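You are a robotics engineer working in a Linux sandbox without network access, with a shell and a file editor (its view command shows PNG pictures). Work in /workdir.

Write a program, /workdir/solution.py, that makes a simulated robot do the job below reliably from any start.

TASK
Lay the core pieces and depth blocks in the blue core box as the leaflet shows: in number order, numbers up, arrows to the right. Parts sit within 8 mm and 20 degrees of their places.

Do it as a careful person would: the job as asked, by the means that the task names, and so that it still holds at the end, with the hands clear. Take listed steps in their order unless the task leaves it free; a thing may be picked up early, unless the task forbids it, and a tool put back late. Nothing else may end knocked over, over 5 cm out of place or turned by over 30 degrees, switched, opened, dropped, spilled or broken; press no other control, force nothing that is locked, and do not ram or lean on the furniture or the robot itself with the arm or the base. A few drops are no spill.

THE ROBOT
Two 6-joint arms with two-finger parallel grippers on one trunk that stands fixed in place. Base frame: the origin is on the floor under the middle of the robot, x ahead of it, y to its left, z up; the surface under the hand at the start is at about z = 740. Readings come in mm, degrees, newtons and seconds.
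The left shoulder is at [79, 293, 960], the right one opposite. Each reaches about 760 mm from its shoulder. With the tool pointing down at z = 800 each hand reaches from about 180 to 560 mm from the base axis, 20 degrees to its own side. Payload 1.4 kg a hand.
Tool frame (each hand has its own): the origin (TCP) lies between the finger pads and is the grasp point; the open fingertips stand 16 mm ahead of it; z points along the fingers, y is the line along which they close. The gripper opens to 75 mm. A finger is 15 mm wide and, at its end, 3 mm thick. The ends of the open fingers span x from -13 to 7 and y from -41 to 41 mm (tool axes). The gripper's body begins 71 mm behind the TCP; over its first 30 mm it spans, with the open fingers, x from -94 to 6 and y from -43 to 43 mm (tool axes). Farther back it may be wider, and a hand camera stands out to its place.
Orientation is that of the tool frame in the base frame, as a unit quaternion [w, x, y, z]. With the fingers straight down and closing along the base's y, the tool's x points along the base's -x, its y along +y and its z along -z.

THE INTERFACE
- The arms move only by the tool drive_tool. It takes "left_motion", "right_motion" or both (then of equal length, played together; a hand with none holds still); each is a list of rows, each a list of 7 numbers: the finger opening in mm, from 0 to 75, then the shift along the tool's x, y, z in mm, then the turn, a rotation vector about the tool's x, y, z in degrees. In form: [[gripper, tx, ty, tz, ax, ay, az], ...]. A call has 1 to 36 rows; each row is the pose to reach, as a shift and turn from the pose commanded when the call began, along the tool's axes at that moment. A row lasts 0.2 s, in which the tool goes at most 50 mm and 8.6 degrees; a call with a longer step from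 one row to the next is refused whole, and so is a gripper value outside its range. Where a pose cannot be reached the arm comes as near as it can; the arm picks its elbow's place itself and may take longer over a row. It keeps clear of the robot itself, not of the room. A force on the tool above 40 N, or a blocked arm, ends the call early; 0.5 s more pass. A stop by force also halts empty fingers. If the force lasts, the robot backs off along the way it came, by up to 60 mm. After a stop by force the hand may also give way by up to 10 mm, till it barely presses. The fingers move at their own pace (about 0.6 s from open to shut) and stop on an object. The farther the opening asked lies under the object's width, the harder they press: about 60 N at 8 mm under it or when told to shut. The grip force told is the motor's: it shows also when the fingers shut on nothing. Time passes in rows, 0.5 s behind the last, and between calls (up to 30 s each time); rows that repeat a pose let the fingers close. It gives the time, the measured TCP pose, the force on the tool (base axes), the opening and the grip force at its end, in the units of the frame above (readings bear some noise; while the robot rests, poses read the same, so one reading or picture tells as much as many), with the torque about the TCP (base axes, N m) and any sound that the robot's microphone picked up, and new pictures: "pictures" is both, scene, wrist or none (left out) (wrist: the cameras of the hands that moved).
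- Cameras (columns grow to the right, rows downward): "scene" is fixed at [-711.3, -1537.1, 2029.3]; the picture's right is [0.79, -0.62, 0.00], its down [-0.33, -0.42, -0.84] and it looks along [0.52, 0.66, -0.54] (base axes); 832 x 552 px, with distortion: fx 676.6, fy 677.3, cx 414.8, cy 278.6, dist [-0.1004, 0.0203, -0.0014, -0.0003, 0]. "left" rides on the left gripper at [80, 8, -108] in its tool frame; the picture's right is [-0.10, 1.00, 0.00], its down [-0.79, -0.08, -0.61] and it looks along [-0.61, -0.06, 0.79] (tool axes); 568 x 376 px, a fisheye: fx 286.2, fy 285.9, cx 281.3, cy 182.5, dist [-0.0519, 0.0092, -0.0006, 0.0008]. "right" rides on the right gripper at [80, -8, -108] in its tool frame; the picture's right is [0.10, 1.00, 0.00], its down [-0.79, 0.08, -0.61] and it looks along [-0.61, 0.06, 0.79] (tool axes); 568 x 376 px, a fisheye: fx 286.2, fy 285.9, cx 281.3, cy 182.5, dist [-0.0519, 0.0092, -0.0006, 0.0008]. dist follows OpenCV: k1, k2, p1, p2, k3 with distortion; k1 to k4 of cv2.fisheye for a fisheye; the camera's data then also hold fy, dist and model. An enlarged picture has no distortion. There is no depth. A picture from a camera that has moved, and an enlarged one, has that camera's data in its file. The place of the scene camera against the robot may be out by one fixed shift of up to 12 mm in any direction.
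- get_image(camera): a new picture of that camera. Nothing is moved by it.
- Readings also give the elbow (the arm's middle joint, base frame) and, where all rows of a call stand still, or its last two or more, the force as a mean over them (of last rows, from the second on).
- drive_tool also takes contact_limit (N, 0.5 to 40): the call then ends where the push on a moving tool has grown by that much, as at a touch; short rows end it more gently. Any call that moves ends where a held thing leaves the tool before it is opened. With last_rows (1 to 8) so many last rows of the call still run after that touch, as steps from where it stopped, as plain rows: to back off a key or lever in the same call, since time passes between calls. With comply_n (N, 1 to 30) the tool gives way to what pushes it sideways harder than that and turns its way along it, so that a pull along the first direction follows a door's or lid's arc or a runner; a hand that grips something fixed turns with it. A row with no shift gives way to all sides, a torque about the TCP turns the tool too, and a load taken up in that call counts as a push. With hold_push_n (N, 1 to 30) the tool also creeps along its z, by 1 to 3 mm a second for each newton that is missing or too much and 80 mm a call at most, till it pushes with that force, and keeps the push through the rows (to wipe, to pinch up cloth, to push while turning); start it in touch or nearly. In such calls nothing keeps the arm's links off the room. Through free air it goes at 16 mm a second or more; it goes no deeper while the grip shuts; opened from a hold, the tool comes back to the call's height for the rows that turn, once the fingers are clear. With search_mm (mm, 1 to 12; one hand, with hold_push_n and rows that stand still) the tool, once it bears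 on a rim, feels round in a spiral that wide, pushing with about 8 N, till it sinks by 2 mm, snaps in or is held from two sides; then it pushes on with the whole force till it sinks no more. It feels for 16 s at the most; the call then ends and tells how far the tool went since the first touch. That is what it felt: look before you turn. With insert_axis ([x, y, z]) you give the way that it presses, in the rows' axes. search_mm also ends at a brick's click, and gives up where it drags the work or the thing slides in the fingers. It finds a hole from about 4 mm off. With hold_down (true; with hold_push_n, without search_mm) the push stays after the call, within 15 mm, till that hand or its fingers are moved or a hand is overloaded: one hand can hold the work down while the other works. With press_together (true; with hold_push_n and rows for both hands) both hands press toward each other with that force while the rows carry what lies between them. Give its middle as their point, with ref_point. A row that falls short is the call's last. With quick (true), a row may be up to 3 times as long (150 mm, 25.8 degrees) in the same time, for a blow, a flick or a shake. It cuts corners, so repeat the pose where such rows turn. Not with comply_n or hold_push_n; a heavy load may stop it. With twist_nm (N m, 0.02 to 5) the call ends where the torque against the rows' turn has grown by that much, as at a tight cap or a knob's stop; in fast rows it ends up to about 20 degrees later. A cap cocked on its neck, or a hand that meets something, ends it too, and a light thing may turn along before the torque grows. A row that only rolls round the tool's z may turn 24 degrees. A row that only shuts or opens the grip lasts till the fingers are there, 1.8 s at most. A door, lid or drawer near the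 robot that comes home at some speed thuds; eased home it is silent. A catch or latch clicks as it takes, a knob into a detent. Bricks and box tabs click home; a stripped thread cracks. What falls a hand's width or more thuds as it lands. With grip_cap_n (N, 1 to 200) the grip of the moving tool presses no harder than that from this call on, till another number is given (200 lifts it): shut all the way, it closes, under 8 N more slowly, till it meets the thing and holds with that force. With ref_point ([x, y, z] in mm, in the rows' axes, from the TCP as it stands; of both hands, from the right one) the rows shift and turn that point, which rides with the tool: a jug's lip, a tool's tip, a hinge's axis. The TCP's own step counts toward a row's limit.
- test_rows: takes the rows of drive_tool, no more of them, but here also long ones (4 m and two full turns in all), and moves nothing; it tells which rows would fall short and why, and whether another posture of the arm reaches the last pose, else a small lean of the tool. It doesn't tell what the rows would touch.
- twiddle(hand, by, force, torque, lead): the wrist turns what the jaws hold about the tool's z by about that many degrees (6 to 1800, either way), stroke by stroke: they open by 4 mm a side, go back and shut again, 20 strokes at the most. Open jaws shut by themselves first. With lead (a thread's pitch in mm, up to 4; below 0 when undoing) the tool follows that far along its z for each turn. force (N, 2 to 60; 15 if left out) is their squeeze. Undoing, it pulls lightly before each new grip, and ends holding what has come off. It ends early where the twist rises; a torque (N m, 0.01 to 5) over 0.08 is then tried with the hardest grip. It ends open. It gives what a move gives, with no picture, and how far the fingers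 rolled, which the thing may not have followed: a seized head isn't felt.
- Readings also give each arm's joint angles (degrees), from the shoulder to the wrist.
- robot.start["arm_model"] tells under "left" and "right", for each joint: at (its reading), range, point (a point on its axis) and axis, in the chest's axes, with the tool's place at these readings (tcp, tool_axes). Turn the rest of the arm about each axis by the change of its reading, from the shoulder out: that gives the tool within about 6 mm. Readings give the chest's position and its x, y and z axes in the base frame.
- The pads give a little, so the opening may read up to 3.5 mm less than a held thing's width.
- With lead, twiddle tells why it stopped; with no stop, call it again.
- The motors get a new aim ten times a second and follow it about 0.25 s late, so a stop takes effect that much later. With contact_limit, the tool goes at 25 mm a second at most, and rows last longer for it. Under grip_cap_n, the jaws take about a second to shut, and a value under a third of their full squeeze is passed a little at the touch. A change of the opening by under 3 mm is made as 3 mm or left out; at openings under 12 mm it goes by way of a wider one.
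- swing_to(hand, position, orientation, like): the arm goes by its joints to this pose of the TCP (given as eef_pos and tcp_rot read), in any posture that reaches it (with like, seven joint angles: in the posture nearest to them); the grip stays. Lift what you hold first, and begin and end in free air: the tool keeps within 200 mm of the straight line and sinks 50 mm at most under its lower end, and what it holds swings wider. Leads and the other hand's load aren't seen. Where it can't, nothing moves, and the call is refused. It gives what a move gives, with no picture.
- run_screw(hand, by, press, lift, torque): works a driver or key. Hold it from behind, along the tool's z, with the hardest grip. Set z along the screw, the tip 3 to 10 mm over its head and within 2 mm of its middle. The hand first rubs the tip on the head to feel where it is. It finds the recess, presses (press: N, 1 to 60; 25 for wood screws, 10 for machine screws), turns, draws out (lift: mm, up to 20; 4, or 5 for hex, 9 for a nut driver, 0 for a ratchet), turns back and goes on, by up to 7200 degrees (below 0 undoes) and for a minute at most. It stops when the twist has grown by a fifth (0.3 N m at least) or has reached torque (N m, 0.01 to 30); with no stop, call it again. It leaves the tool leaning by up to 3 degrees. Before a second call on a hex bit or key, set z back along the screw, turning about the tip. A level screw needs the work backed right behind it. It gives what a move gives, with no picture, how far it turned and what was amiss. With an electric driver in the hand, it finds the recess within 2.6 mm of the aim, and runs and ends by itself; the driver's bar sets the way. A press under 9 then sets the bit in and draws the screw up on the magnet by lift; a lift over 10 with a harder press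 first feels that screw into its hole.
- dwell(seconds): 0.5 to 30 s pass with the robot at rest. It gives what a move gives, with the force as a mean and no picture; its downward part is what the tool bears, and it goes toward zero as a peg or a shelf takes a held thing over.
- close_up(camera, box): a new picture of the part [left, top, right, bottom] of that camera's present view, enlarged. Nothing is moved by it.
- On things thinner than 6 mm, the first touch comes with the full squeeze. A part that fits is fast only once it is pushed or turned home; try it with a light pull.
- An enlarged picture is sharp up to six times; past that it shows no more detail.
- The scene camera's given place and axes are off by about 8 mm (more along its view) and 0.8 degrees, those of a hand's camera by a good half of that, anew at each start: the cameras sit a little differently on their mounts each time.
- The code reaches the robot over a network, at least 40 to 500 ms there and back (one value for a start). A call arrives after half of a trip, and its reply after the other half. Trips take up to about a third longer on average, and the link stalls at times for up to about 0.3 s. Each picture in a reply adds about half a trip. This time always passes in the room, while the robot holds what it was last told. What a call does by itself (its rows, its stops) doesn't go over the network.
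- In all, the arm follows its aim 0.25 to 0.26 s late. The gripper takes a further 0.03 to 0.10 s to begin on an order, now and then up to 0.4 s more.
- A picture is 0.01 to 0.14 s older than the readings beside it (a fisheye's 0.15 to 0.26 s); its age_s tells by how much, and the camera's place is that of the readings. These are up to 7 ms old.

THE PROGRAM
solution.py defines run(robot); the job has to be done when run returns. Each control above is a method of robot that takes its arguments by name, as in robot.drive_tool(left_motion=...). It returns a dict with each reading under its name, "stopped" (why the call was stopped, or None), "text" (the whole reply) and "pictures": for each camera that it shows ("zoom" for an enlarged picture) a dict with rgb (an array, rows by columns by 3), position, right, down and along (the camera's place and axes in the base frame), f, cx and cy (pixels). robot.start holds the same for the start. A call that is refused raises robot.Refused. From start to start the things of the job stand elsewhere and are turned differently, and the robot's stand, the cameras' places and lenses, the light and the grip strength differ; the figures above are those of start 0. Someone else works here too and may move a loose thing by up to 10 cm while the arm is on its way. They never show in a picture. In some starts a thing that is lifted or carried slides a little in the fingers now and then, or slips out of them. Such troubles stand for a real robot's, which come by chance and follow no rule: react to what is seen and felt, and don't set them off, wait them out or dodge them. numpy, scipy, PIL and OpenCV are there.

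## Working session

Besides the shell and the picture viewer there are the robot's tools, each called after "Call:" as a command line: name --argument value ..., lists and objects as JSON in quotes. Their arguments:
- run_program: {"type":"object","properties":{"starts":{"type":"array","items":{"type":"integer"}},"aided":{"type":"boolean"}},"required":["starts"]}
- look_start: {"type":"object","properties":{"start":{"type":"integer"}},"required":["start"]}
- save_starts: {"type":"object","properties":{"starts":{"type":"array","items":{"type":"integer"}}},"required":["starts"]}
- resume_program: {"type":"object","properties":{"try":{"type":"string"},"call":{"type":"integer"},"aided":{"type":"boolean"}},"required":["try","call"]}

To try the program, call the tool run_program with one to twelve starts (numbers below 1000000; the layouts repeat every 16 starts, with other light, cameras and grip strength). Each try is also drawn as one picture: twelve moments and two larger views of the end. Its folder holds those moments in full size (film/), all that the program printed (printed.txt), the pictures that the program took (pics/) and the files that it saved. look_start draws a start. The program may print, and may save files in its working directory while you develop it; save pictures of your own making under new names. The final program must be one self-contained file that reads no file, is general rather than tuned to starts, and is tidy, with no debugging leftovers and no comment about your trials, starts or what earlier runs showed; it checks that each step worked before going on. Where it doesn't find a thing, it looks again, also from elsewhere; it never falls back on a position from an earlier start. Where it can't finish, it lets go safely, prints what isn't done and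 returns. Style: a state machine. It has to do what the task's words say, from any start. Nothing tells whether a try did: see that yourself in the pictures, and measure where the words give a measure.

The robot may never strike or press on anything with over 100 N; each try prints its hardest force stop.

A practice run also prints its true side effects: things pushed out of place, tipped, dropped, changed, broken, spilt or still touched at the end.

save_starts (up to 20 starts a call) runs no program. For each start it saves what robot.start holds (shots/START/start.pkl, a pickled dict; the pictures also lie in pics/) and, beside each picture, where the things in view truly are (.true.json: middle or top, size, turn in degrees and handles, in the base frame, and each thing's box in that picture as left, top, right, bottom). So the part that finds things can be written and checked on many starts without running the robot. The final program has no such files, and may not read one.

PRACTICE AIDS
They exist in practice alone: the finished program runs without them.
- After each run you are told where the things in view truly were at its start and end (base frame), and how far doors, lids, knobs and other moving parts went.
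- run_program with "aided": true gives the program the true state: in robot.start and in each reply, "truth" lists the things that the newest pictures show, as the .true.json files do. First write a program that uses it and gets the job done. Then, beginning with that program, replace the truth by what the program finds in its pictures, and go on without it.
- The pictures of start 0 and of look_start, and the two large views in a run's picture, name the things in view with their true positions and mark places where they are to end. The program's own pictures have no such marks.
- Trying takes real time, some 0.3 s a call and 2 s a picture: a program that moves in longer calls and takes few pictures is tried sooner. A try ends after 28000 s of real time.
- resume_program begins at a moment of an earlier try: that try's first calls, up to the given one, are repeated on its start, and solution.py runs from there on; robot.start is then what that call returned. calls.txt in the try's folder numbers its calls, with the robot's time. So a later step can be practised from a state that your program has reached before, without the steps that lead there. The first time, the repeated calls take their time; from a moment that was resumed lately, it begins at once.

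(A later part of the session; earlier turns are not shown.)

```bash
cd /workdir; cat src/6_world.py src/7_parts.py
```

```text
# ------------------------------------------------------------- arms, box and trays in view


class Site:
    """A Kalman filter over both arms' errors and the places of the box and the trays.

    Its last six numbers are the drift of the hand that looks: what the error model misses there.
    """

    DRIFT_SPREAD = np.array([1.2, 1.2, 1.2, 0.25, 0.25, 0.25])

    def __init__(self, arms):
        self.arms = arms
        self.box = core_box()
        self.holders = [self.box, tray(), tray()]
        self.slots = {arm: np.arange(17) + 17 * i for i, arm in enumerate(arms)}
        self.slots.update({holder: np.arange(3) + 34 + 3 * i for i, holder in enumerate(self.holders)})
        self.drift_slots = np.arange(43, 49)
        self.state = np.r_[Arm.ERROR_MEAN, Arm.ERROR_MEAN, np.zeros(15)]
        self.covariance = np.diag(np.r_[Arm.ERROR_SPREAD, Arm.ERROR_SPREAD, np.ones(9), self.DRIFT_SPREAD] ** 2)
        self.found = []

    def adopt(self, state, view):
        """Set the arms, the holders and the view as the state has them."""
        for arm in self.arms:
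            arm.error = state[self.slots[arm]]
        for holder in self.found:
            x, y, yaw = state[self.slots[holder]]
            holder.pose = pose((x, y, TABLE), (0, 0, yaw))
        arm, drift = view.arm, state[self.drift_slots]
        tool = arm.tool_at(view.angles, arm.error)
        arm.drift = pose(tool[:3, 3] + drift[:3], drift[3:]) @ pose(-tool[:3, 3])
        view.pose = arm.drift @ tool @ arm.camera_mount(arm.error)

    def solve(self, view, state, prior, matches, reach):
        """The state and covariance that best explain the matches (holder, points, pixels, normals)."""
        arm, (mean, information) = view.arm, prior
        cameras = [arm.tool_at(view.angles, error) @ arm.camera_mount(error)
                   for error in arm.error + np.vstack([np.zeros(17), np.eye(17) * 0.01])]
        camera_rows = np.array([difference(camera, cameras[0]) for camera in cameras[1:]]) / 0.01
        pivot = arm.tool_at(view.angles, arm.error)[:3, 3]
        matches = [(holder, local(holder.pose, points), *rest) for holder, points, *rest in matches]
        for _ in range(4):
            hessian, gradient = information.copy(), information @ (mean - state)
            for holder, points, pixels, normals in matches:
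                points = apply(holder.pose, points)
                misses, slopes = view.misfit(points, pixels, normals)
                rows = np.zeros((len(points), len(state)))
                rows[:, self.slots[arm]] = -twist_rows(points, slopes, view.eye) @ camera_rows.T
                rows[:, self.drift_slots] = -twist_rows(points, slopes, pivot)
                rows[:, self.slots[holder]] = twist_rows(points, slopes, holder.pose[:3, 3])[:, [0, 1, 5]]
                weights = trust(misses, reach) / reach ** 2
                hessian += rows.T @ (rows * weights[:, None])
                gradient += rows.T @ (weights * misses)
            state = state + np.linalg.solve(hessian, gradient)
            self.adopt(state, view)
        return state, inv(hessian)

    def spot(self, view, holder):
        """Search the whole view for the holder; gives its rough x, y and yaw, or None."""
        if holder is self.box:
            inside = view.showing("box") - view.showing("table")
            outside = 1 - 2 * view.showing("box")
        else:
            inside = view.showing("tray") - view.showing("table", "box")
            outside = 2 * view.showing("table", "box") - 1
        step = 5.0
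        (inside, places), (outside, _) = (view.from_above(image, TABLE + 20, step) for image in (inside, outside))
        cells = grid(np.arange(-50, 51) * step, np.arange(-50, 51) * step, [0])[:, :, 0]
        best = (0.45, None)
        for yaw in RIGHTWARD + np.arange(-40, 41, 5):
            beyond = (abs(local(turned(z=yaw), cells)[..., :2]) - holder.high[:2]).max(-1)
            score = sum(cv2.filter2D(image, -1, (kernel / kernel.sum()).astype(np.float32),
                                     borderType=cv2.BORDER_CONSTANT)
                        for image, kernel in ((inside, beyond < 0), (outside, (beyond > 0) & (beyond < 30)))) / 2
            if holder is not self.box:
                side = 1 if holder is self.holders[1] else -1
                score[places[..., 1] * side < 100] = 0
            cell = np.unravel_index(score.argmax(), score.shape)
            if score[cell] > best[0]:
                best = (score[cell], np.r_[places[cell][:2], yaw])
        return best[1]

    def corner_matches(self, view, holder, place):
        """Matches that put the holder's corners where a holder at that place has them."""
        corners = np.repeat(grid((-1, 1), (-1, 1), [0]).reshape(-1, 3) * holder.high + (0, 0, 20), 8, 0)
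        pixels = view.project(apply(pose((*place[:2], TABLE), (0, 0, place[2])), corners))
        return corners, pixels, np.tile(np.eye(2), (16, 1))

    def outline_matches(self, view, holder, obstacles, reach):
        points, tangents = view.edges(holder, holder.pose, obstacles)
        beside = unit(np.cross(tangents, points - view.eye)) * 0.5
        left, right = (holder.hides(view.eye, 2 * (points + side) - view.eye) for side in (beside, -beside))
        points, tangents = points[left != right], (tangents * np.where(left, -1, 1)[:, None])[left != right]
        region = view.showing("box") if holder is self.box else 1 - view.showing("table", "box")
        pixels, normals, found = view.match_outline(points, tangents, region, reach)
        return holder, points[found], pixels[found], normals[found]

    def edge_matches(self, view, holder, obstacles, reach):
        points, tangents = view.edges(holder, holder.pose, obstacles)
        pixels, normals, found = view.match_edges(points, tangents, reach)
        return holder, points[found], pixels[found], normals[found]

    def attempt(self, view, parts, loose, spotted):
        """One fit of the view. Loose holders may have moved; spotted ones come with a rough place."""
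        mean, covariance = self.state.copy(), self.covariance.copy()
        covariance[np.diag_indices(49)] += np.r_[np.full(34, 1e-4), np.tile((0.02, 0.02, 5e-4), 3), np.zeros(6)]
        for holder in loose:
            slots = self.slots[holder]
            covariance[slots, slots] += np.array((60, 60, 15)) ** 2
            mean[slots] = spotted.get(holder, mean[slots])
        prior, state = (mean, inv(covariance)), mean
        self.adopt(state, view)
        if spotted:
            matches = [(holder, *self.corner_matches(view, holder, place)) for holder, place in spotted.items()]
            matches = [(holder, apply(holder.pose, corners), *rest) for holder, corners, *rest in matches]
            state, covariance = self.solve(view, state, prior, matches, 60)
        obstacles = self.found + [part for part in parts if part.pose is not None]
        stages = [(self.outline_matches, reach) for reach in (35, 25, 15, 8) if loose or spotted]
        for matcher, reach in stages + [(self.edge_matches, reach) for reach in (6, 4, 2)]:
            matches = [matcher(view, holder, obstacles, reach) for holder in self.found]
            state, covariance = self.solve(view, state, prior, matches, reach)
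        edges = {holder: view.edges(holder, holder.pose, obstacles) for holder in self.found}
        shares = {holder: view.agreement(*seen) for holder, seen in edges.items() if len(seen[0]) > 150}
        return shares, state, covariance

    def locate(self, view, parts):
        """Fit the view to the box and the trays, and learn from it. Tells whether it fitted."""
        def merit(result):
            return min(result[0].values(), default=0)

        best = self.attempt(view, parts, [], {})
        if merit(best) < 0.6:
            doubted = [holder for holder in self.found if best[0].get(holder, 1) < 0.6]
            self.adopt(self.state, view)
            spotted = {holder: self.spot(view, holder) for holder in doubted}
            spotted = {holder: place for holder, place in spotted.items() if place is not None}
            retries = [self.attempt(view, parts, doubted, places) for places in ({}, spotted)]
            retry = max(retries, key=merit)
            if merit(retry) > merit(best) + 0.08:
                best = retry
        return self.conclude(view, *best)

    def discover(self, view, holder):
        """Find the holder in a view that shows most of it, however wrong the arm is read."""
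        self.adopt(self.state, view)
        place = self.spot(view, holder)
        if place is None:
            return False
        new = [holder] if holder not in self.found else []
        self.found += new
        if self.conclude(view, *self.attempt(view, [], new, {holder: place})) and holder in view.shares:
            return True
        self.found = [other for other in self.found if other not in new]
        return False

    def conclude(self, view, shares, state, covariance):
        """Keep a fit that agrees with the picture."""
        fitted = min(shares.values(), default=0) > 0.42
        view.shares = shares
        self.adopt(state if fitted else self.state, view)
        if fitted:
            self.state[:43], self.covariance[:43, :43] = state[:43], covariance[:43, :43]
        return fitted

    def learn_fingers(self, view):
        """Learn from the fingertips in the view how the camera sits on the hand."""
        arm, pixels = view.arm, view.fingertips()
        if pixels is None:
            return False

        def expected(state):
            seen = local(arm.camera_mount(state[self.slots[arm]]), arm.fingertips())
            return (view.focal * seen[:, :2] / seen[:, 2:] + view.centre).ravel()

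        state = self.state
        for _ in range(3):
            rows = np.array([expected(state + 0.01 * change) - expected(state) for change in np.eye(49)]).T / 0.01
            gain = self.covariance @ rows.T @ inv(rows @ self.covariance @ rows.T + 0.4 ** 2 * np.eye(4))
            state = self.state + gain @ (pixels.ravel() - expected(state) + rows @ (state - self.state))
        if norm(state[self.slots[arm]][11:14]) > 14:
            return False
        self.state, self.covariance = state, self.covariance - gain @ rows @ self.covariance
        self.adopt(state, view)
        arm.knows_fingers = True
        return True


# ----------------------------------------------------------------------- parts in view

# How far a part may be from a guess, as shifts and turns in its own frame.
SEATED = np.array([8, 0.3, 0.3, 20, 0.4, 0.4])
SEATED_BLOCK = np.array([8, 0.5, 0.5, 12, 4, 6])
LYING = np.array([8, 8, 8, 20, 12, 12])
HELD = np.array([4, 1.5, 2.5, 10, 6, 1.5])
HALF_TURN = turned(z=180)
BLOCK_ATTITUDES = [turned(y=90), turned(y=-90), turned(x=180), turned(x=90), turned(x=-90), turned(x=45),
                   turned(x=-45)]


@dataclass
class Sighting:
    score: float
    part: Part
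    pose: np.ndarray
    holder: Holder = None
    read: bool = False


class Finder:
    """Finds and measures parts in one located view."""

    def __init__(self, view, holders, parts):
        self.view, self.holders, self.parts = view, holders, parts
        self.grey = view.image.mean(-1)

    def obstacles(self, part):
        return self.holders + [other for other in self.parts if other is not part and other.pose is not None]

    def exposure(self, part, where):
        """The share of the part that the view would show, and the share of that in its colour."""
        points = apply(where, part.surface)
        weights = dot(part.areas @ where[:3, :3].T, unit(self.view.eye - points))
        points, weights = points[weights > 0], weights[weights > 0]
        seen = weights * self.view.sees(points, self.obstacles(part))
        coloured = lookup(self.view.showing(part.material), self.view.project(points))
        return seen.sum() / weights.sum(), seen @ coloured / max(seen.sum(), 1)

    def read_mark(self, part, where, slide, roll):
        """Seek the mark near that pose; gives the likeness, or None if it is out of sight, and the pose."""
        height, width = part.template.shape
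        sway = 4 if part.is_block else round(np.radians(roll) * RADIUS)
        flat = grid(np.arange(width + 4 * slide) - width / 2 - 2 * slide + 0.5,
                    np.arange(height + 4 * sway) - height / 2 - 2 * sway + 0.5) / 2
        skin = part.skin(flat)
        outward = np.array([0, 0, 1.0]) if part.is_block else skin * (0, 1, 1) / RADIUS
        pixels = self.view.project(apply(where, skin))
        facing = dot(outward, unit(local(where, self.view.eye) - skin)) > 0.2
        shown = (facing & (lookup(self.view.free, pixels) > 0.99)).astype(np.float32)
        patch = lookup(self.grey, pixels)
        patch = (patch - blurred(patch * shown, 14) / (blurred(shown, 14) + 1e-6)) * shown
        template = part.template - blurred(part.template, 14)
        likeness = cv2.matchTemplate(patch, template, cv2.TM_CCOEFF_NORMED)
        in_sight = cv2.matchTemplate(shown, abs(part.template) / abs(part.template).sum(), cv2.TM_CCORR)
        likeness[in_sight < 0.7] = 0
        row, column = np.unravel_index(likeness.argmax(), likeness.shape)
        along, across = column / 2 - slide, row / 2 - sway
        if likeness[row, column] > 0.55:
            change = shifted(along, across) if part.is_block else shifted(along) @ turned(-np.degrees(across / RADIUS))
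            return likeness[row, column], where @ change
        ink = apply(where, part.skin(grid((-10, 0, 10), (-6, 6)).reshape(-1, 2) * (0.5 if part.is_block else 1.0)))
        hidden = in_sight[2 * sway, 2 * slide] < 0.97 or not self.view.sees(ink, self.obstacles(part)).all()
        return None if hidden else likeness[row, column], where

    def fit(self, part, guess, spread, start=None, reaches=(5, 3, 2)):
        """The pose near the guess at which the part's edges meet those of the picture, and how well."""
        view, obstacles = self.view, self.obstacles(part)
        where = guess if start is None else start
        for reach in reaches:
            points, tangents = view.edges(part, where, obstacles)
            pixels, normals, found = view.match_edges(points, tangents, reach)
            points, pixels, normals = local(where, points[found]), pixels[found], normals[found]
            for _ in range(3):
                misses, slopes = view.misfit(apply(where, points), pixels, normals)
                rows = twist_rows(points, slopes @ where[:3, :3], 0)
                weights = trust(misses, reach) / reach ** 2
                change = np.linalg.solve(rows.T @ (rows * weights[:, None]) + np.diag(spread ** -2.0),
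                                         rows.T @ (weights * misses) - twist(inv(guess) @ where) / spread ** 2)
                where = where @ pose(change[:3], change[3:])
        points, tangents = view.edges(part, where, obstacles)
        return where, view.agreement(points, tangents) * min(1, len(points) / 25)

    def nearest_seat(self, part, where):
        """The holder and the seated pose that would look like this pose, if there is one."""
        for holder in self.holders:
            eye, inside = local(holder.pose, self.view.eye), inv(holder.pose) @ where
            along, across, _ = eye + (inside[:3, 3] - eye) * (eye[2] - holder.seat) / (eye[2] - inside[2, 3])
            channel = min(holder.channels, key=lambda y: abs(y - across))
            if (abs(channel - across) < 6 and abs(inside[2, 3] - holder.seat) < 14 and abs(inside[0, 0]) > 0.96
                    and abs(along) + part.length / 2 < holder.half_length + 5):
                seat = holder.seat_pose(channel, along) @ turned(z=0 if inside[0, 0] > 0 else 180)
                return holder, seat @ turned(angle_about(seat[:3, 0], seat[:3, 2], where[:3, 2]))
        return None, None

    def judge(self, part, where, agreement, holder=None):
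        """Weigh edges, colour and mark into a score; over 0.5 the part is there."""
        shown, coloured = self.exposure(part, where)
        likeness = self.read_mark(part, where, 2, 6)[0]
        score = min(agreement, 2 * shown + 0.1, coloured + 0.25)
        if likeness is not None:
            score = min(score + 0.15, (score + 2 * likeness) / 2.7) if likeness > 0.55 else 0
        return Sighting(score, part, where, holder, likeness is not None)

    def measure(self, part, guess, slide=8, roll=30):
        """The best sighting of a part that lies near the guess."""
        guess = self.read_mark(part, guess, slide, roll)[1]
        sightings = []
        holder, seat = self.nearest_seat(part, guess)
        spread = SEATED_BLOCK if part.is_block else SEATED
        if holder is not None:
            where, agreement = self.fit(part, seat, spread, self.read_mark(part, seat, 3, 15)[1])
            sightings.append((agreement + 0.07, where, agreement, holder))
        if not sightings or agreement < 0.72:
            where, agreement = self.fit(part, guess, LYING, reaches=(7, 5, 3, 2))
            sightings.append((agreement, where, agreement, None))
            holder, seat = self.nearest_seat(part, where)
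            if holder is not None:
                where, agreement = self.fit(part, seat, spread)
                sightings.append((agreement + 0.07, where, agreement, holder))
        return self.judge(part, *max(sightings, key=lambda sighting: sighting[0])[1:])

    def measure_held(self, part, tool, guess):
        """The best sighting of the part between the fingers; it may have slid or swung there."""
        best = None
        for swing, sink in product((0, 12, -12, 25, -25, 40, -40), (0, 6)):
            turn = tool @ shifted(z=PAD + sink) @ turned(y=swing) @ shifted(z=-PAD) @ inv(tool)
            start = self.read_mark(part, turn @ guess, 14, 25)[1]
            sighting = self.judge(part, *self.fit(part, start, HELD))
            if best is None or sighting.score > best.score + 0.03:
                best = sighting
            if best.score > 0.78:
                break
        return best

    def track(self, part):
        """Bring a known part up to date where the view shows it well, or note that it has gone."""
        shown, coloured = self.exposure(part, part.pose)
        distance = norm(part.pose[:3, 3] - self.view.eye)
        if shown < 0.45 or (distance > 330 and coloured > 0.4):
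            return
        sighting = self.measure(part, part.pose)
        if sighting.score > 0.5:
            self.accept(sighting)
        elif coloured < 0.45 or (shown > 0.7 and distance < 260):
            part.put(None)

    def accept(self, sighting):
        sighting.part.put(sighting.pose, sighting.holder)
        sighting.part.last_seen = sighting.pose[:3, 3]
        sighting.part.sighted_in = self.view

    def cover(self, part, evidence, seed, attitude):
        """The place and heading near the seed at which the part best covers the evidence."""
        best = np.r_[seed, 0]
        for shift, turn, thinning in ((18, np.arange(-180, 180, 15), 3), (6, np.arange(-12, 13, 4), 1),
                                      (2, np.arange(-3, 4, 1.5), 1)):
            shifts = np.linspace(-shift, shift, 5)
            trials = best + grid(shifts, shifts, [0], turn).reshape(-1, 4)
            poses = pose(trials[:, :3], trials[:, 3:] * (0, 0, 1)) @ attitude
            points = apply(poses, part.surface[::thinning])
            areas = part.areas[::thinning] @ poses[:, :3, :3].swapaxes(1, 2)
            weights = dot(areas, unit(self.view.eye - points)).clip(0)
            scores = dot(weights, lookup(evidence, self.view.project(points)))
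            best = trials[scores.argmax()]
        return poses[scores.argmax()], scores.max() / weights[scores.argmax()].sum()

    def identify(self, missing, evidence, seed, thorough):
        """The best sighting of one of the missing parts, all of one material, near the seed."""
        first = missing[0]
        where, covered = self.cover(first, evidence, seed, np.eye(4))
        if covered < 0.1:
            return None
        readings = [(*self.read_mark(part, where @ turn, 6 if part.is_block else 45, 70), part)
                    for part in missing for turn in (np.eye(4), HALF_TURN)]
        likeness, guess, part = max(readings, key=lambda reading: reading[0] or 0)
        best = self.measure(part, guess) if (likeness or 0) > 0.55 else None
        if not thorough or (best is not None and best.score > 0.7 and best.read):
            return best
        if first.is_block:
            guesses = [(first, self.cover(first, evidence, seed, attitude)[0]) for attitude in BLOCK_ATTITUDES]
            guesses += [(first, where), (first, where @ HALF_TURN)]
        else:
            guesses = [(part, self.cover(part, evidence, seed, np.eye(4))[0]) for part in missing]
            guesses = [(part, where @ turn @ turned(roll)) for part, where in guesses
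                       for turn in (np.eye(4), HALF_TURN) for roll in range(0, 360, 30)]
        sightings = [self.measure(part, guess) for part, guess in guesses] + [best] * (best is not None)
        return max(sightings, key=lambda sighting: sighting.score)

    def search(self, thorough):
        """Look all over the view for the parts whose place is not known."""
        view = self.view
        for material in dict.fromkeys(part.material for part in self.parts if part.pose is None):
            tried = []
            while len(tried) < 8:
                missing = [part for part in self.parts if part.pose is None and part.material == material]
                unclaimed = np.ones_like(view.free)
                for part in self.parts:
                    if part.pose is not None and part.material == material:
                        view.paint(unclaimed, apply(part.pose, part.corners), 0)
                coloured = view.showing(material) * unclaimed
                density, places = view.from_above(coloured, TABLE + 32, 3.0)
                density = blurred(density, 4) * (norm(places - view.eye, axis=-1) < 0.8 * SIGHT)
                for seed in tried:
                    density[norm(places - seed, axis=-1) < 35] = 0
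                if not missing or density.max() < 0.45:
                    break
                tried.append(places[np.unravel_index(density.argmax(), density.shape)])
                evidence = blurred((2 * coloured - 1) * view.free, 2)
                for height in (26, 60) if thorough else (26,):
                    share = (view.eye[2] - TABLE - height) / (view.eye[2] - tried[-1][2])
                    sighting = self.identify(missing, evidence, view.eye + (tried[-1] - view.eye) * share, thorough)
                    if sighting is not None and sighting.score > 0.6:
                        self.accept(sighting)
                        break
```

```bash
cd /workdir; cat src/8_plan.py src/9_job.py
```

```text
# ---------------------------------------------------------------------------- planning

HOVER = 55.0
RELEASE_PLAY = 3.5
EXTRA_MOVE = 2.5


def hand_points(gap):
    """Points on the fingers, the palm and the camera, in the tool's frame."""
    shares = np.array([0, 0.06, 0.13, 0.22, 0.33, 0.46, 0.62, 0.8, 1])[:, None, None]
    tip, root = (np.vstack([end, (end[1] + end[3]) / 2]) for end in (FINGER[:4], FINGER[4:]))
    finger = (tip + shares * (root - tip)).reshape(-1, 3) + (0, gap / 2, 0)
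    return np.vstack([finger, finger * (1, -1, 1), PALM, CAMERA_BODY])


def lean_of(poses):
    """The angle of the poses' z axes against the upright."""
    return np.degrees(np.arccos(poses[..., 2, 2].clip(-1, 1)))


@dataclass
class Grips:
    """Ways to hold a part: tool poses in its frame, its width between the pads, and a cost for each."""

    tools: np.ndarray
    widths: np.ndarray
    costs: np.ndarray

    def only(self, chosen):
        return Grips(self.tools[chosen], self.widths[chosen], self.costs[chosen])


@dataclass
class Move:
    """One part from where it is to a channel, in the grip of one arm."""

    cost: float
    arm: Arm
    grip: np.ndarray
    width: float
    holder: Holder
    place: np.ndarray
    final: bool

    @property
    def target(self):
        return self.holder.pose @ self.place


class Planner:
    """Chooses the arm, the grip and, where one move is not enough, a channel to rest the part in."""

    def __init__(self, site, parts):
        self.site, self.parts = site, parts

    def others(self, part):
        return [other for other in self.parts if other is not part and other.pose is not None]

    def home(self, part):
        """Where the part is laid: a little to the left, so that the last of its row has room."""
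        before = [other for other in self.parts if other.row == part.row and other.along < part.along]
        return self.site.box.seat_pose(ROWS[part.row], part.along - (0.5, 1.5, 2.3, 3, 3, 3)[len(before)])

    def room(self, part, poses, holder):
        """For each pose, how far the part stays from the end walls and other parts as it comes down."""
        points = np.vstack([part.corners[::2], part.surface[::4]]) * (1, 0.93, 0.93)
        points = apply(poses, points)
        room = holder.half_length - abs(local(holder.pose, points)[..., 0]).max(-1)
        for other in self.others(part):
            for lift in (0, 20, 40):
                room = np.minimum(room, other.distance(points + (0, 0, lift)).min(-1))
        return room

    def berth(self, part, target, holder):
        """Where to lower the part and where to slide it then, near the target; None if there is no room."""
        offsets = np.arange(-5, 8.1, 0.25)
        poses = pose(offsets[:, None] * holder.pose[:3, 0]) @ target
        room = self.room(part, poses, holder)
        allowed = abs(offsets - 1) <= 5.5
        if room[allowed].max() < 0.5:
            return None
        final = np.where(allowed, np.minimum(room, 1.5) - 0.1 * abs(offsets), -np.inf).argmax()
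        entry = (np.minimum(room, 4.5) - 0.1 * abs(offsets - offsets[final])).argmax()
        return poses[entry], poses[final]

    def in_the_way(self, part):
        """The part that takes up most of this one's place."""
        points = apply(self.home(part), part.surface * (1, 0.93, 0.93))
        points = np.vstack([points + (0, 0, lift) for lift in (0, 20, 40)])
        return min(self.others(part), key=lambda other: other.distance(points, 3.0).sum())

    def grips(self, part, where, wide):
        """The ways to take the part from above as it lies; wide adds those that turn it far over."""
        up = where[2, :3]
        if part.is_block:
            kinds = [(closing, width, cost) for closing, width, cost in (((0, 1, 0), 42, 0), ((1, 0, 0), 24, 0.7))
                     if abs(up @ closing) < 0.65 and (wide or width == 42)]
            centre, leans, sinks = (0, 0, 9), (0,), (0, -3)
            tilts = (0, 8, -8, 16, -16, 24, -24) + (32, -32, 40, -40, 47, -47) * wide
        else:
            kinds = [(np.cross(up, (1, 0, 0)), 42, 0)]
            centre, leans, sinks = (0, 0, 0), (0, 4, -4, 8, -8) + (13, -13, 20, -20, 30, -30) * wide, (0, -1.5)
            tilts = (0, 8, -8, 16, -16, 24, -24)
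        tools, widths, costs = [], [], []
        for closing, width, cost in kinds:
            level = frame(unit(np.array([np.cross(closing, up), closing, np.cross(np.cross(closing, up), closing)])),
                          centre)
            lean, flip, tilt, sink = np.array(list(product(leans, (0, 180), tilts, sinks)), float).T[..., None]
            tools.extend(level @ pose(turn=lean * (1, 0, 0)) @ pose(turn=flip * (0, 0, 1))
                         @ pose(turn=tilt * (0, 1, 0)) @ DOWN @ pose((sink - PAD) * (0, 0, 1)))
            widths.extend([width] * len(sink))
            costs.extend(cost + 0.4 * (sink[:, 0] < 0))
        return Grips(np.reshape(tools, (-1, 4, 4)), np.array(widths, float), np.array(costs))

    def clearance(self, part, tools, gap):
        """How far the hand stays from everything but the part."""
        points = apply(tools, hand_points(gap))
        clearance = (points[..., 2] - TABLE).min(-1)
        for body in self.site.found + self.others(part):
            clearance = np.minimum(clearance, body.distance(points, 4.0).min(-1))
        return clearance

    def strain(self, arm, tools):
        """A cost for coming near the ends of the joints, at the poses or above them."""
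        angles = arm.angles_for(np.stack([tools, shifted(z=80) @ tools]))
        margin = arm.chain.margin(angles).min(0)
        stretch = (55 - angles[..., 2].min(0)).clip(0) / 25
        return np.where(margin > 2, ((12 - margin).clip(0) / 9) ** 2 + stretch ** 2, np.inf)

    def costs(self, part, poses, grips):
        """The cost, by arm, pose and grip, of having the hand round the part there."""
        tools = poses[:, None] @ grips.tools
        lean = 180 - lean_of(tools)
        costs = np.full((2,) + lean.shape, np.inf)
        upright = lean < 50
        costs[:, upright] = [self.strain(arm, tools[upright]) + 0.7 * (lean[upright] / 20) ** 2
                             for arm in self.site.arms]
        for width in set(grips.widths):
            chosen = np.isfinite(costs).any(0) & (grips.widths == width)
            clearance = self.clearance(part, tools[chosen], width + 2 * RELEASE_PLAY)
            costs[:, chosen] += np.where(clearance > -1.5, ((2 - clearance).clip(0) / 1.5) ** 2, np.inf)
        return costs

    def free_places(self, part):
        """Stretches of channel, other than its own place, in which the part could rest, either way round."""
        holders, poses = [], []
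        for holder in self.site.found:
            reach = holder.half_length - part.size - 6
            seats = np.array([holder.seat_pose(channel, along) @ turn for channel in holder.channels
                              for along in np.linspace(-reach, reach, 9) for turn in (np.eye(4), HALF_TURN)])
            seats = seats[self.room(part, seats, holder) > 7]
            away = norm(seats[:, :3, 3] - self.home(part)[:3, 3], axis=1) > 20
            seats = seats[away | (seats[:, :3, 0] @ self.site.box.pose[:3, 0] < 0)]
            holders.extend([holder] * len(seats))
            poses.extend(seats)
        return holders, np.reshape(poses, (-1, 4, 4))

    def onward_costs(self, part, places):
        """What it costs to get the part home from each of the places, in one move or two."""
        grips = self.grips(part, np.eye(4), False)
        grips = grips.only(grips.costs == 0)
        there = self.costs(part, places, grips)
        once = (there + self.costs(part, self.home(part)[None], grips)).min((0, 2)) + EXTRA_MOVE
        by_grip = (there + once[:, None]).min(1, keepdims=True)
        return np.minimum(once, (there + by_grip).min((0, 2)) + EXTRA_MOVE)

    def attitudes(self, part, where):
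        """How the part may be set down on its way to lying number up, and what is then left to do."""
        if lean_of(where) < 12:
            return [(np.eye(4), 0.0)]
        rolls = np.arange(-30, 31, 15) if part.is_block else np.arange(-180, 180, 12)
        choices = [(shifted(z=drop) @ turned(roll), abs(roll) / 6 + drop / 6)
                   for roll in rolls if abs(roll) < lean_of(where) - 5 for drop in (0, 6)]
        if part.is_block and lean_of(where) > 110:
            choices += [(shifted(z=3) @ turned(y=pitch), 18.0) for pitch in (90, -90)]
        if part.is_block:
            choices += [(shifted(z=4) @ turned(y=pitch), 3.0) for pitch in (14, -14)]
        return choices

    def plan(self, part, where, homeward=True, held=None):
        """The next move for the part, or None. If it is held, the arm and the grip are given."""
        arms, box = self.site.arms, self.site.box
        if held is None:
            grips = self.grips(part, where, bool(lean_of(where) > 12))
            taking = self.costs(part, where[None], grips)[:, 0] + grips.costs
        else:
            grips = Grips(held.grip[None], np.array([held.width]), np.zeros(1))
            taking = np.array([[0 if arm is held.arm else np.inf] for arm in arms])
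        possible = np.isfinite(taking).any(0)
        grips, taking = grips.only(possible), taking[:, None, possible]
        if not possible.any():
            return None

        def cheapest(holders, poses, left_to_do, final):
            costs = taking + self.costs(part, poses, grips) + np.reshape(left_to_do, (-1, 1))
            arm, place, grip = np.unravel_index(costs.argmin(), costs.shape)
            return Move(costs.min(), arms[arm], grips.tools[grip], grips.widths[grip], holders[place],
                        inv(holders[place].pose) @ poses[place], final)

        moves = [cheapest([box], self.home(part)[None], 0, True)] if homeward else []
        if not moves or moves[0].cost > EXTRA_MOVE:
            holders, places = self.free_places(part)
            onward = self.onward_costs(part, places).clip(max=30) + norm(places[:, :3, 3] - where[:3, 3], axis=1) / 1000
            if not homeward:
                onward += 30 * np.array([holder is box for holder in holders])
            for attitude, left_to_do in self.attitudes(part, where):
                moves.append(cheapest(holders, places @ attitude, onward + left_to_do, False))
        best = min(moves, key=lambda move: move.cost)
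        return best if np.isfinite(best.cost) else None

    def viewpoint(self, arm, point, distance, headings, slope=8):
        """A tool pose from which the camera looks down on the point, that far ahead of the tool's axis."""
        heading, pitch, roll = np.array(list(product(headings, range(-36, 37, 6), range(-30, 31, 6))), float).T
        tools = (pose(turn=np.outer(heading, (0, 0, 1))) @ DOWN
                 @ pose(turn=np.outer(pitch, (0, 1, 0))) @ pose(turn=np.outer(roll, (1, 0, 0))))
        rays = tools[:, :3, :3] @ turned(y=-slope)[:3, 2]
        tools[:, :3, 3] = point - distance * rays - tools[:, :3, :3] @ arm.mount[:3, 3]
        lowest = apply(tools, hand_points(75))[..., 2].min(-1)
        margin = arm.chain.margin(arm.angles_for(tools))
        costs = norm(rays[:, :2], axis=1) + (180 - lean_of(tools)) / 90 + (12 - margin).clip(0) / 50
        costs[(margin < 3) | (lowest < TABLE + 75)] = np.inf
        return tools[costs.argmin()], costs.min()


# ----------------------------------------------------------------------------- the job

TOUCH = 14.0
MOVES_PER_PART = 14


class State(Enum):
    SURVEY = auto()
    CHOOSE = auto()
    SEARCH = auto()
    APPROACH = auto()
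    GRASP = auto()
    CARRY = auto()
    LOWER = auto()
    RELEASE = auto()
    INSPECT = auto()
    FINISH = auto()
    DONE = auto()


class Job:
    """The state machine: each state is the method of its name, which gives the next state."""

    def __init__(self, robot):
        self.robot = robot
        self.arms = [Arm(robot, "left"), Arm(robot, "right")]
        self.site = Site(self.arms)
        self.parts = [Part(*entry) for entry in LEAFLET]
        self.planner = Planner(self.site, self.parts)
        self.tries = dict.fromkeys(self.parts, 0)
        self.given_up = set()
        self.parked = set()
        self.inspected = False
        self.part = None
        self.move = None
        self.holding = False
        self.berth = None

    def run(self):
        state = State.SURVEY
        while state is not State.DONE:
            state = getattr(self, state.name.lower())()

    # Moving and looking.

    def travel_height(self):
        tops = [apply(part.pose, part.corners)[:, 2].max() for part in self.parts
                if part.pose is not None and not (self.holding and part is self.part)]
        return max(tops + [TABLE + 60]) + 58

    def park(self, arm):
        if arm not in self.parked:
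            arm.travel(pose((250, 490 * arm.sign, TABLE + 220)) @ turned(z=35 * arm.sign) @ DOWN, self.travel_height())
            self.parked.add(arm)

    def go(self, arm, tool):
        """Bring the tool there, with the other arm out of the way."""
        for other in self.arms:
            if other is not arm:
                self.park(other)
        self.parked.discard(arm)
        return arm.travel(tool, self.travel_height())

    def go_to_see(self, arms, point, distance, headings=(0, 90, -90), slope=8):
        """Bring the camera of the arm that does it best over the point; gives that arm, or None."""
        choices = [(*self.planner.viewpoint(arm, point, distance, headings, slope), arm) for arm in arms]
        tool, cost, arm = min(choices, key=lambda choice: choice[1] - choice[2].sign * point[1] / 1000)
        if not np.isfinite(cost):
            return None
        arm.opening = 75.0
        self.go(arm, tool)
        return arm

    def look(self, arm, thorough=False):
        """Take a picture and bring all it shows up to date. Gives the view, or None if it fits nothing."""
        view = View(arm, arm.picture(WIDE))
        if self.holding:
            self.part.put(arm.tool @ inv(self.move.grip))
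        if not self.site.locate(view, self.parts):
            return None
        finder = Finder(view, self.site.found, self.parts)
        if self.holding:
            tool = view.pose @ inv(arm.camera_mount(arm.error))
            sighting = finder.measure_held(self.part, tool, tool @ inv(self.move.grip))
            if sighting.score > 0.5:
                finder.accept(sighting)
                self.move.grip = inv(sighting.pose) @ tool
        for part in self.parts:
            if part.pose is not None and part.sighted_in is not view and not (self.holding and part is self.part):
                finder.track(part)
        finder.search(thorough)
        return view

    def missing(self):
        return [part for part in self.parts if part.pose is None and part not in self.given_up]

    def offset(self, part):
        """Shift and turn of the part from its place in the leaflet, in the box's axes."""
        return twist(inv(self.site.box.seat_pose(ROWS[part.row], part.along)) @ part.pose)

    def is_home(self, part):
        if part.pose is None:
            return False
        offset = self.offset(part)
        return norm(offset[:3]) < 5.5 and norm(offset[3:]) < 12

    def has_part(self):
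        return abs(self.move.arm.gap - self.move.width + 1) < 6

    def dropped(self):
        """The part has left the fingers somewhere under the hand."""
        print(f"The {self.part.name} slipped out of the hand.")
        arm = self.move.arm
        self.holding = False
        self.part.put(None)
        self.part.last_seen = arm.tool[:3, 3]
        arm.set_fingers(self.move.width + 2 * RELEASE_PLAY)
        return State.CHOOSE

    # The states.

    def survey(self):
        """Find the box and the trays, and learn how each camera sits on its hand."""
        site = self.site
        for arm, own_tray in zip(self.arms, site.holders[1:]):
            for holder, across in ((site.box, 30), (own_tray, 340)):
                for x, y in ((420, 0), (420, 90), (420, -90), (340, 0), (500, 0), (420, 180)):
                    point = np.array([x, (across + y) * arm.sign, TABLE])
                    if (self.go_to_see([arm], point, 370, (0,))
                            and site.discover(View(arm, arm.picture(WIDE)), holder)):
                        break
                else:
                    print(f"The {holder.colour} was not found by the {arm.side} camera.")
                    return State.FINISH
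                if holder is site.box:
                    for along in (30, 0, 60):
                        point = apply(holder.pose, np.array([-along * arm.sign, -10, 15.0]))[0]
                        if self.go_to_see([arm], point, 270, (0,), 32):
                            self.look(arm)
                            if site.learn_fingers(View(arm, arm.picture(FINGERTIPS))):
                                break
            for along in (60, -60):
                if self.go_to_see([arm], apply(own_tray.pose, np.array([along, 0, 25.0]))[0], 230, (90, -90)):
                    self.look(arm)
        return State.CHOOSE

    def choose(self):
        """Take up the first part of the leaflet that is not in its place, or what is in its way."""
        if self.missing():
            return State.SEARCH
        waiting = [part for part in self.parts if not self.is_home(part) and part not in self.given_up]
        if not waiting:
            return State.FINISH if self.inspected else State.INSPECT
        self.inspected = False
        part, homeward = waiting[0], True
        self.tries[part] += 1
        if self.tries[part] > MOVES_PER_PART:
            self.given_up.add(part)
            return State.CHOOSE
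        if self.planner.berth(part, self.planner.home(part), self.site.box) is None:
            part = self.planner.in_the_way(part)
            homeward = self.is_home(part)
        self.part, self.move = part, self.planner.plan(part, part.pose, homeward)
        if self.move is None:
            part.put(None)
            return State.CHOOSE
        return State.APPROACH

    def search(self):
        """Look for the first missing part where it was last, then farther and farther from there."""
        part = self.missing()[0]
        start = self.site.box.pose[:3, 3] if part.last_seen is None else part.last_seen
        spots = grid((240, 360, 480, 600), np.arange(-600, 601, 150), [TABLE + 25]).reshape(-1, 3)
        spots = sorted(spots, key=lambda spot: norm(spot - start))
        first = np.r_[start[:2], TABLE + 25]
        for point, headings in [(first, (90, -90)), (first, (0,))] + [(spot, (0, 90, -90)) for spot in spots]:
            arm = self.go_to_see(self.arms, point, 230, headings)
            if arm is not None:
                self.look(arm, thorough=True)
            if part.pose is not None:
                return State.CHOOSE
        self.given_up.add(part)
        return State.CHOOSE

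    def approach(self):
        """Hover over the part and see that it still lies as planned for."""
        part, move, arm = self.part, self.move, self.move.arm
        expected = part.pose
        plays = np.array([7, 5.5, 4.5, RELEASE_PLAY])
        clear = [min(1, self.planner.clearance(part, expected @ move.grip, move.width + 2 * play)) for play in plays]
        arm.opening = move.width + 2 * plays[np.argmax(clear >= np.max(clear) - 0.2)]
        self.go(arm, shifted(z=HOVER) @ expected @ move.grip)
        view = self.look(arm, thorough=part.holder is None)
        if view is None or part.sighted_in is not view:
            part.put(None)
        if part.pose is None:
            return State.CHOOSE
        change = difference(part.pose, expected)
        return State.GRASP if norm(change[:3]) < 8 and norm(change[3:]) < 7 else State.CHOOSE

    def grasp(self):
        """Go down round the part, shut the fingers, and check that it is between them."""
        part, move, arm = self.part, self.move, self.move.arm
        tool = part.pose @ move.grip
        arm.move(shifted(z=HOVER - 12) @ tool, tool, contact_limit=TOUCH)
        if norm(difference(tool, arm.tool)[:3]) < 5:
            arm.settle(tool, contact_limit=TOUCH)
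        if norm(difference(tool, arm.tool)[:3]) < 3:
            opening = arm.opening
            arm.set_fingers(0)
            if self.has_part():
                self.holding = True
                slip = twist(inv(tool) @ arm.tool)
                move.grip = move.grip @ pose(slip[:3] * (1, 0, 1), slip[3:] * (1, 1, 0))
                return State.CARRY
            arm.set_fingers(opening)
        arm.move(shifted(z=HOVER) @ arm.tool)
        self.look(arm, thorough=True)
        return State.CHOOSE

    def carry(self):
        """Bring the part over its channel, and measure it in the fingers and its neighbours below."""
        part, arm = self.part, self.move.arm
        hover = shifted(z=HOVER) @ self.move.target @ self.move.grip
        self.go(arm, hover)
        for _ in range(4):
            if not self.has_part():
                return self.dropped()
            view = self.look(arm)
            move = self.move
            self.berth = self.planner.berth(part, move.target, move.holder)
            held = Grips(move.grip[None], np.array([move.width]), np.zeros(1))
            fits = np.isfinite(self.planner.costs(part, move.target[None], held)[self.arms.index(arm)]).all()
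            if self.berth is None or not fits:
                self.move = self.planner.plan(part, part.pose, False, move) or move
                self.go(arm, shifted(z=HOVER) @ self.move.target @ move.grip)
                continue
            hover = shifted(z=HOVER) @ self.berth[0] @ move.grip
            miss = difference(hover, arm.tool)
            if view is not None and part.sighted_in is view and norm(miss[:3]) < 14 and norm(miss[3:]) < 7:
                break
            arm.move(shifted(z=12) @ hover, hover)
        self.berth = self.berth or (self.move.target, self.move.target)
        return State.LOWER

    def lower(self):
        """Let the part down clear of its neighbours, then slide it to its place."""
        move, arm = self.move, self.move.arm
        entry, final = (where @ move.grip for where in self.berth)
        low = shifted(z=3) @ entry
        arm.move(shifted(z=HOVER - 6) @ entry, low, contact_limit=TOUCH)
        if not self.has_part():
            return self.dropped()
        if difference(low, arm.tool)[2] < -5 and self.tries[self.part] < MOVES_PER_PART:
            self.tries[self.part] += 1
            return State.CARRY
        arm.move(shifted(z=2) @ final, final, contact_limit=TOUCH)
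        arm.settle(final, 1.2, contact_limit=TOUCH)
        return State.RELEASE

    def release(self):
        """Let go, rise, and see how the part lies."""
        part, move, arm = self.part, self.move, self.move.arm
        part.put(self.berth[1], move.holder)
        part.last_seen = part.pose[:3, 3]
        self.holding = False
        arm.set_fingers(move.width + 2 * RELEASE_PLAY)
        arm.move(shifted(z=HOVER) @ arm.tool, step=12)
        view = self.look(arm, thorough=True)
        if view is None or part.sighted_in is not view:
            part.put(None)
        return State.CHOOSE

    def inspect(self):
        """See every part once more; one that does not show in its place is taken up again."""
        views = []
        for along in (-115, 0, 115):
            arm = self.go_to_see(self.arms, apply(self.site.box.pose, np.array([along, 0, 30.0]))[0], 230, (90, -90))
            if arm is not None:
                views.append(self.look(arm))
        for part in self.parts:
            if part.sighted_in not in views and part not in self.given_up:
                part.put(None)
        self.inspected = True
        return State.CHOOSE

    def finish(self):
        for arm in self.arms:
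            self.park(arm)
        undone = [part.name for part in self.parts if not self.is_home(part)]
        print("Not in place: " + ", ".join(undone) if undone else "All parts lie in the box as the leaflet shows.")
        return State.DONE


def run(robot):
    Job(robot).run()
```

```bash
cd /workdir; cat dev/hook.py dev/stop.py dev/dv.py dev/t3.py; ls dev runs shots/0 shots/0/*; cat shots/0/pics/*scene.true.json | head -60
```

```text
# ===== development hook
import pickle, time, traceback
np.set_printoptions(suppress=True, precision=1, linewidth=200)
STOP_AT = None
class Rec:
    def __init__(s, robot): s._r = robot; s.start = robot.start; s.log = [('start', {}, robot.start)]; s.Refused = robot.Refused; s.t = 0; s.notes = []
    def __getattr__(s, n):
        def f(**kw):
            r = getattr(s._r, n)(**kw); s.log.append((n, kw, r)); s.t = r.get('time', s.t)
            if r.get('stopped'): print('   STOPPED', len(s.log) - 1, r['stopped'])
            return r
        return f
    def save(s):
        out = []
        for n, kw, r in s.log:
            r = dict(r); r['pictures'] = {c: {k: (cv2.imencode('.png', v, [cv2.IMWRITE_PNG_COMPRESSION, 3])[1] if k == 'rgb' else v) for k, v in p.items()} for c, p in (r.get('pictures') or {}).items()}
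            out.append((n, kw, r))
        pickle.dump(out, open('log.pkl', 'wb')); pickle.dump(s.notes, open('notes.pkl', 'wb'))
def desc(p):
    if p.pose is None: return p.mark + ':?'
    T = p.pose
    return '%s:%s y%.0f r%.0f p%.0f%s' % (p.mark, T[:3, 3].round(1), np.degrees(np.arctan2(T[1, 0], T[0, 0])), np.degrees(np.arctan2(T[2, 1], T[2, 2])), np.degrees(np.arcsin(T[2, 0])), '' if p.holder else ' LOOSE')
def instrument(job, rec):
    look = job.look
    def look2(arm, *a, **k):
        before = {p: p.pose for p in job.parts}; t = time.process_time(); bx = job.site.box.pose
        rec.notes.append((len(rec.log), arm.side, job.site.state.copy(), job.site.covariance.copy(), [job.site.holders.index(h) for h in job.site.found], [(p.rest, None if p.holder is None else job.site.holders.index(p.holder)) for p in job.parts], (job.parts.index(job.part), job.move.grip) if job.holding else None, (a, k)))
        v = look(arm, *a, **k)
        ch = []
        for p in job.parts:
            if job.holding and p is job.part: continue
            if (before[p] is None) != (p.pose is None) or (p.pose is not None and (norm(difference(p.pose, before[p])[:3]) > 3 or norm(difference(p.pose, before[p])[3:]) > 8)): ch.append(desc(p))
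        print('   look', len(rec.log) - 1, arm.side, 'FAILED' if v is None else np.round(list(v.shares.values()), 2).tolist(), '' if v is None else difference(arm.drift @ arm.tool_at(v.angles, arm.error), arm.tool_at(v.angles, arm.error))[:3], '%.1fs' % (time.process_time() - t), 'BOX MOVED %s' % difference(job.site.box.pose, bx) if norm(difference(job.site.box.pose, bx)) > 3 else '', '; '.join(ch))
        return v
    job.look = look2
    for st in State:
        if st is State.DONE: continue
        def wrap(st, f):
            def g():
                if STOP_AT and STOP_AT(job, st): return State.DONE
                t = time.process_time(); g0 = job.move.grip if job.move else None
                nxt = f(); m = job.move; info = ''
                if nxt is State.APPROACH:
                    T = job.part.pose @ m.grip; U = m.target @ m.grip
                    info = '%s | %s cost %.1f %s -> %s tool z %s -> %s x %s' % (desc(job.part), m.arm.side, m.cost, 'HOME' if m.final else 'relay', m.target[:3, 3].round(0), (T[:3, 2] * 57.3).round(0)[:2], (U[:3, 2] * 57.3).round(0)[:2], (T[1, 0].round(0), U[1, 0].round(0)))
                elif st is State.GRASP: info = 'gap %.1f grip change %s F %s' % (m.arm.gap, twist(inv(g0) @ m.grip), m.arm.reply[m.arm.side + '_wrist_force'])
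                elif st is State.CARRY and nxt is State.LOWER: info = 'gap %.1f grip change %s berth %s' % (m.arm.gap, twist(inv(g0) @ m.grip), np.array([(inv(m.target) @ b)[0, 3] for b in job.berth]))
                elif st is State.LOWER and nxt is State.RELEASE: info = 'miss %s F %s' % (difference(m.arm.tool, job.berth[1] @ m.grip), m.arm.reply[m.arm.side + '_wrist_force'])
                elif st is State.RELEASE: info = desc(job.part) + ('' if job.part.pose is None else ' off %s' % (job.offset(job.part) if m.final else twist(inv(m.target) @ job.part.pose)))
                if info or st in (State.SURVEY, State.SEARCH, State.INSPECT) or nxt is State.CHOOSE: print('%d t=%.0f %s>%s %s (%.1fs)' % (len(rec.log) - 1, rec.t, st.name, nxt.name, info, time.process_time() - t))
                return nxt
            return g
        setattr(job, st.name.lower(), wrap(st, getattr(job, st.name.lower())))
def run(robot):
    rec = Rec(robot); job = Job(rec); instrument(job, rec)
    try: job.run()
    except Exception: print(traceback.format_exc())
    for p in job.parts: print(desc(p), '' if p.pose is None else job.offset(p))
    print([(h.pose[:2, 3], round(np.degrees(np.arctan2(h.pose[1, 0], h.pose[0, 0])), 1)) for h in job.site.found]); print([a.error for a in job.arms])
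    rec.save()
STOP_AT = lambda job, st: st is State.CHOOSE
import sys;sys.path.insert(0,'/workdir')
from solution import *
import pickle,time,json,glob
from mont import mont
from lg import load,zooms
np.set_printoptions(suppress=True,precision=1,linewidth=200)
def draw(view,bodies,k=2,txt=''):
    im=cv2.resize(view.rgb[...,::-1],None,fx=k,fy=k,interpolation=cv2.INTER_CUBIC)
    m=cv2.resize(view.free,None,fx=k,fy=k);cv2.drawContours(im,cv2.findContours((m>.5).astype(np.uint8),cv2.RETR_LIST,cv2.CHAIN_APPROX_SIMPLE)[0],-1,(0,255,255))
    bodies=[b for b in bodies if b.pose is not None]
    for b in bodies:
        P,D=view.edges(b,b.pose,[o for o in bodies if o is not b or isinstance(b,Holder)])
        for u in (view.project(P)+.5)*k-.5: cv2.circle(im,tuple((u*8).round().astype(int).tolist()),8,(255,0,255) if isinstance(b,Holder) else (0,255,0) if b.holder else (0,0,255),-1,cv2.LINE_AA,3)
    cv2.putText(im,txt,(5,25),0,.8,(0,0,255),2)
    return im
def yaw(T): return np.degrees(np.arctan2(T[1,0],T[0,0]))
def desc(p):
    if p.pose is None: return p.mark+':?'
    T=p.pose;return '%s:%s y%.0f r%.0f p%.0f%s'%(p.mark,T[:3,3].round(1),yaw(T),np.degrees(np.arctan2(T[2,1],T[2,2])),np.degrees(np.arcsin(T[2,0])),'' if p.holder else ' LOOSE')
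from dv import *
from vis0 import truth_world
def world(st):
    class R: start=pickle.load(open(f'/workdir/shots/{st}/start.pkl','rb'))
    job=Job(R);W=truth_world(st);site=job.site;site.found=list(site.holders)
    for h,k in zip(site.holders,('box','trayL','trayR')): h.pose=W[k].T
    for p,k in zip(job.parts,[k for k in W if k not in('box','trayL','trayR')]): p.put(W[k].T,site.holders[1 if W[k].T[1,3]>W['box'].T[1,3] else 2])
    return job
if __name__=='__main__':
  for st in map(int,sys.argv[1:]):
    job=world(st);P=job.planner;t=time.time();out=[]
    for p in job.parts:
        s=''
        for i in range(4):
            m=P.plan(p,p.pose)
            if m is None: s+='NONE';p.put(P.home(p),job.site.box);break
            s+='%s%.1f%s'%(m.arm.side[0],m.cost,'' if m.final else '>'+'BLR'[job.site.holders.index(m.holder)]+' ');p.put(m.target,m.holder)
            if m.final: break
        p.put(P.home(p),job.site.box);out.append(p.mark+':'+s)
    print(st,'%.0fs'%(time.time()-t),' | '.join(out))
    a=job.arms[0];print([round(P.viewpoint(a,np.array([420,y,740.]),370,(0,))[1],2) for y in (30,120,-60,340,430)],[round(P.viewpoint(a,apply(job.site.box.pose,np.array([-30*a.sign,-10,15.]))[0],270,(0,),32)[1],2) for a in job.arms])
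shots/0/start.pkl

dev:
D.pkl
T6.pkl
T7_0.pkl
T7_14.pkl
T7_3.pkl
c1.py
c2.py
c3.py
c4.py
c5.py
c6.py
c7.py
c8.py
col1.py
dv.py
e1.py
f1.py
f2.py
g1.pkl
g1b.pkl
g2_0.pkl
g2_14.pkl
g2_3.pkl
g3_0.pkl
g3_14.pkl
g3_3.pkl
hook.py
kin.py
lg.py
m1.py
m2.py
m3.py
marks.png
mont.py
plan.png
stop.py
t1.py
t2.py
t3.py
t4.py
vis0.py

runs:
002_start2
003_start2
004_start0
005_start0
006_start0
007_start0
007_start14
007_start3
008_start6

shots/0:
pics
start.pkl

shots/0/pics:
000_left.json
000_left.png
000_left.true.json
000_right.json
000_right.png
000_right.true.json
000_scene.json
000_scene.png
000_scene.true.json
{"time_s": 0.0, "things": [{"name": "core box", "centre": [453.0, -58.0, 770.0], "size": [359.0, 222.0, 60.0], "yaw": -87.0, "tilt": 0, "foot_top_z": [740.0, 800.0], "box": [360, 257, 461, 336]}, {"name": "green depth block", "centre": [406.0, 217.0, 766.0], "size": [24.0, 42.0, 44.0], "yaw": -90.0, "tilt": 0, "foot_top_z": [744.0, 788.0], "box": [334, 255, 342, 270]}, {"name": "sandstone core piece", "centre": [474.0, -342.0, 765.0], "size": [71.0, 42.0, 42.0], "yaw": -90.0, "tilt": 0, "foot_top_z": [744.0, 786.0], "box": [448, 319, 474, 340]}, {"name": "sandstone core piece", "centre": [542.0, 331.0, 765.0], "size": [103.0, 42.0, 42.0], "yaw": 90.0, "tilt": 0, "foot_top_z": [744.0, 786.0]}, {"name": "sandstone core piece", "centre": [338.0, -454.0, 765.0], "size": [84.0, 42.0, 42.0], "yaw": -90.0, "tilt": 0, "foot_top_z": [744.0, 786.0], "box": [440, 353, 468, 378]}, {"name": "mudstone core piece", "centre": [338.0, 337.0, 765.0], "size": [87.0, 42.0, 42.0], "yaw": -90.0, "tilt": 0, "foot_top_z": [744.0, 786.0], "box": [297, 247, 319, 266]}, {"name": "mudstone core piece", "centre": [542.0, -448.0, 765.0], "size": [93.0, 42.0, 42.0], "yaw": 90.0, "tilt": 0, "foot_top_z":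 [744.0, 786.0], "box": [489, 326, 517, 351]}, {"name": "mudstone core piece", "centre": [474.0, 222.0, 765.0], "size": [67.0, 42.0, 42.0], "yaw": -90.0, "tilt": 0, "foot_top_z": [744.0, 786.0]}, {"name": "yellow depth block", "centre": [406.0, -337.0, 766.0], "size": [24.0, 42.0, 44.0], "yaw": -90.0, "tilt": 0, "foot_top_z": [744.0, 788.0], "box": [435, 328, 452, 346]}, {"name": "limestone core piece", "centre": [406.0, 330.0, 765.0], "size": [99.0, 42.0, 42.0], "yaw": -90.0, "tilt": 0, "foot_top_z": [744.0, 786.0], "box": [312, 240, 336, 261]}, {"name": "limestone core piece", "centre": [474.0, -450.0, 765.0], "size": [72.0, 42.0, 42.0], "yaw": -90.0, "tilt": 0, "foot_top_z": [744.0, 786.0], "box": [472, 337, 499, 359]}, {"name": "limestone core piece", "centre": [338.0, 221.0, 765.0], "size": [81.0, 42.0, 42.0], "yaw": 90.0, "tilt": 0, "foot_top_z": [744.0, 786.0], "box": [315, 260, 336, 279]}, {"name": "shale core piece", "centre": [542.0, -333.0, 765.0], "size": [68.0, 42.0, 42.0], "yaw": -90.0, "tilt": 0, "foot_top_z": [744.0, 786.0], "box": [466, 310, 487, 332]}, {"name": "orange depth block", "centre": [474.0, 333.0, 766.0], "size": [24.0, 42.0, 44.0], "yaw": -90.0, "tilt": 0, "foot_top_z": [744.0, 788.0], "box": [332, 237, 342, 252]}, {"name": "shale core piece", "centre": [338.0, -332.0, 765.0], "size": [96.0, 42.0, 42.0], "yaw": 90.0, "tilt": 0, "foot_top_z": [744.0, 786.0], "box": [411, 334, 441, 360]}, {"name": "shale core piece", "centre": [542.0, 222.0, 765.0], "size": [64.0, 42.0, 42.0], "yaw": -90.0, "tilt": 0, "foot_top_z": [744.0, 786.0], "box": [367, 244, 380, 260]}]}
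```

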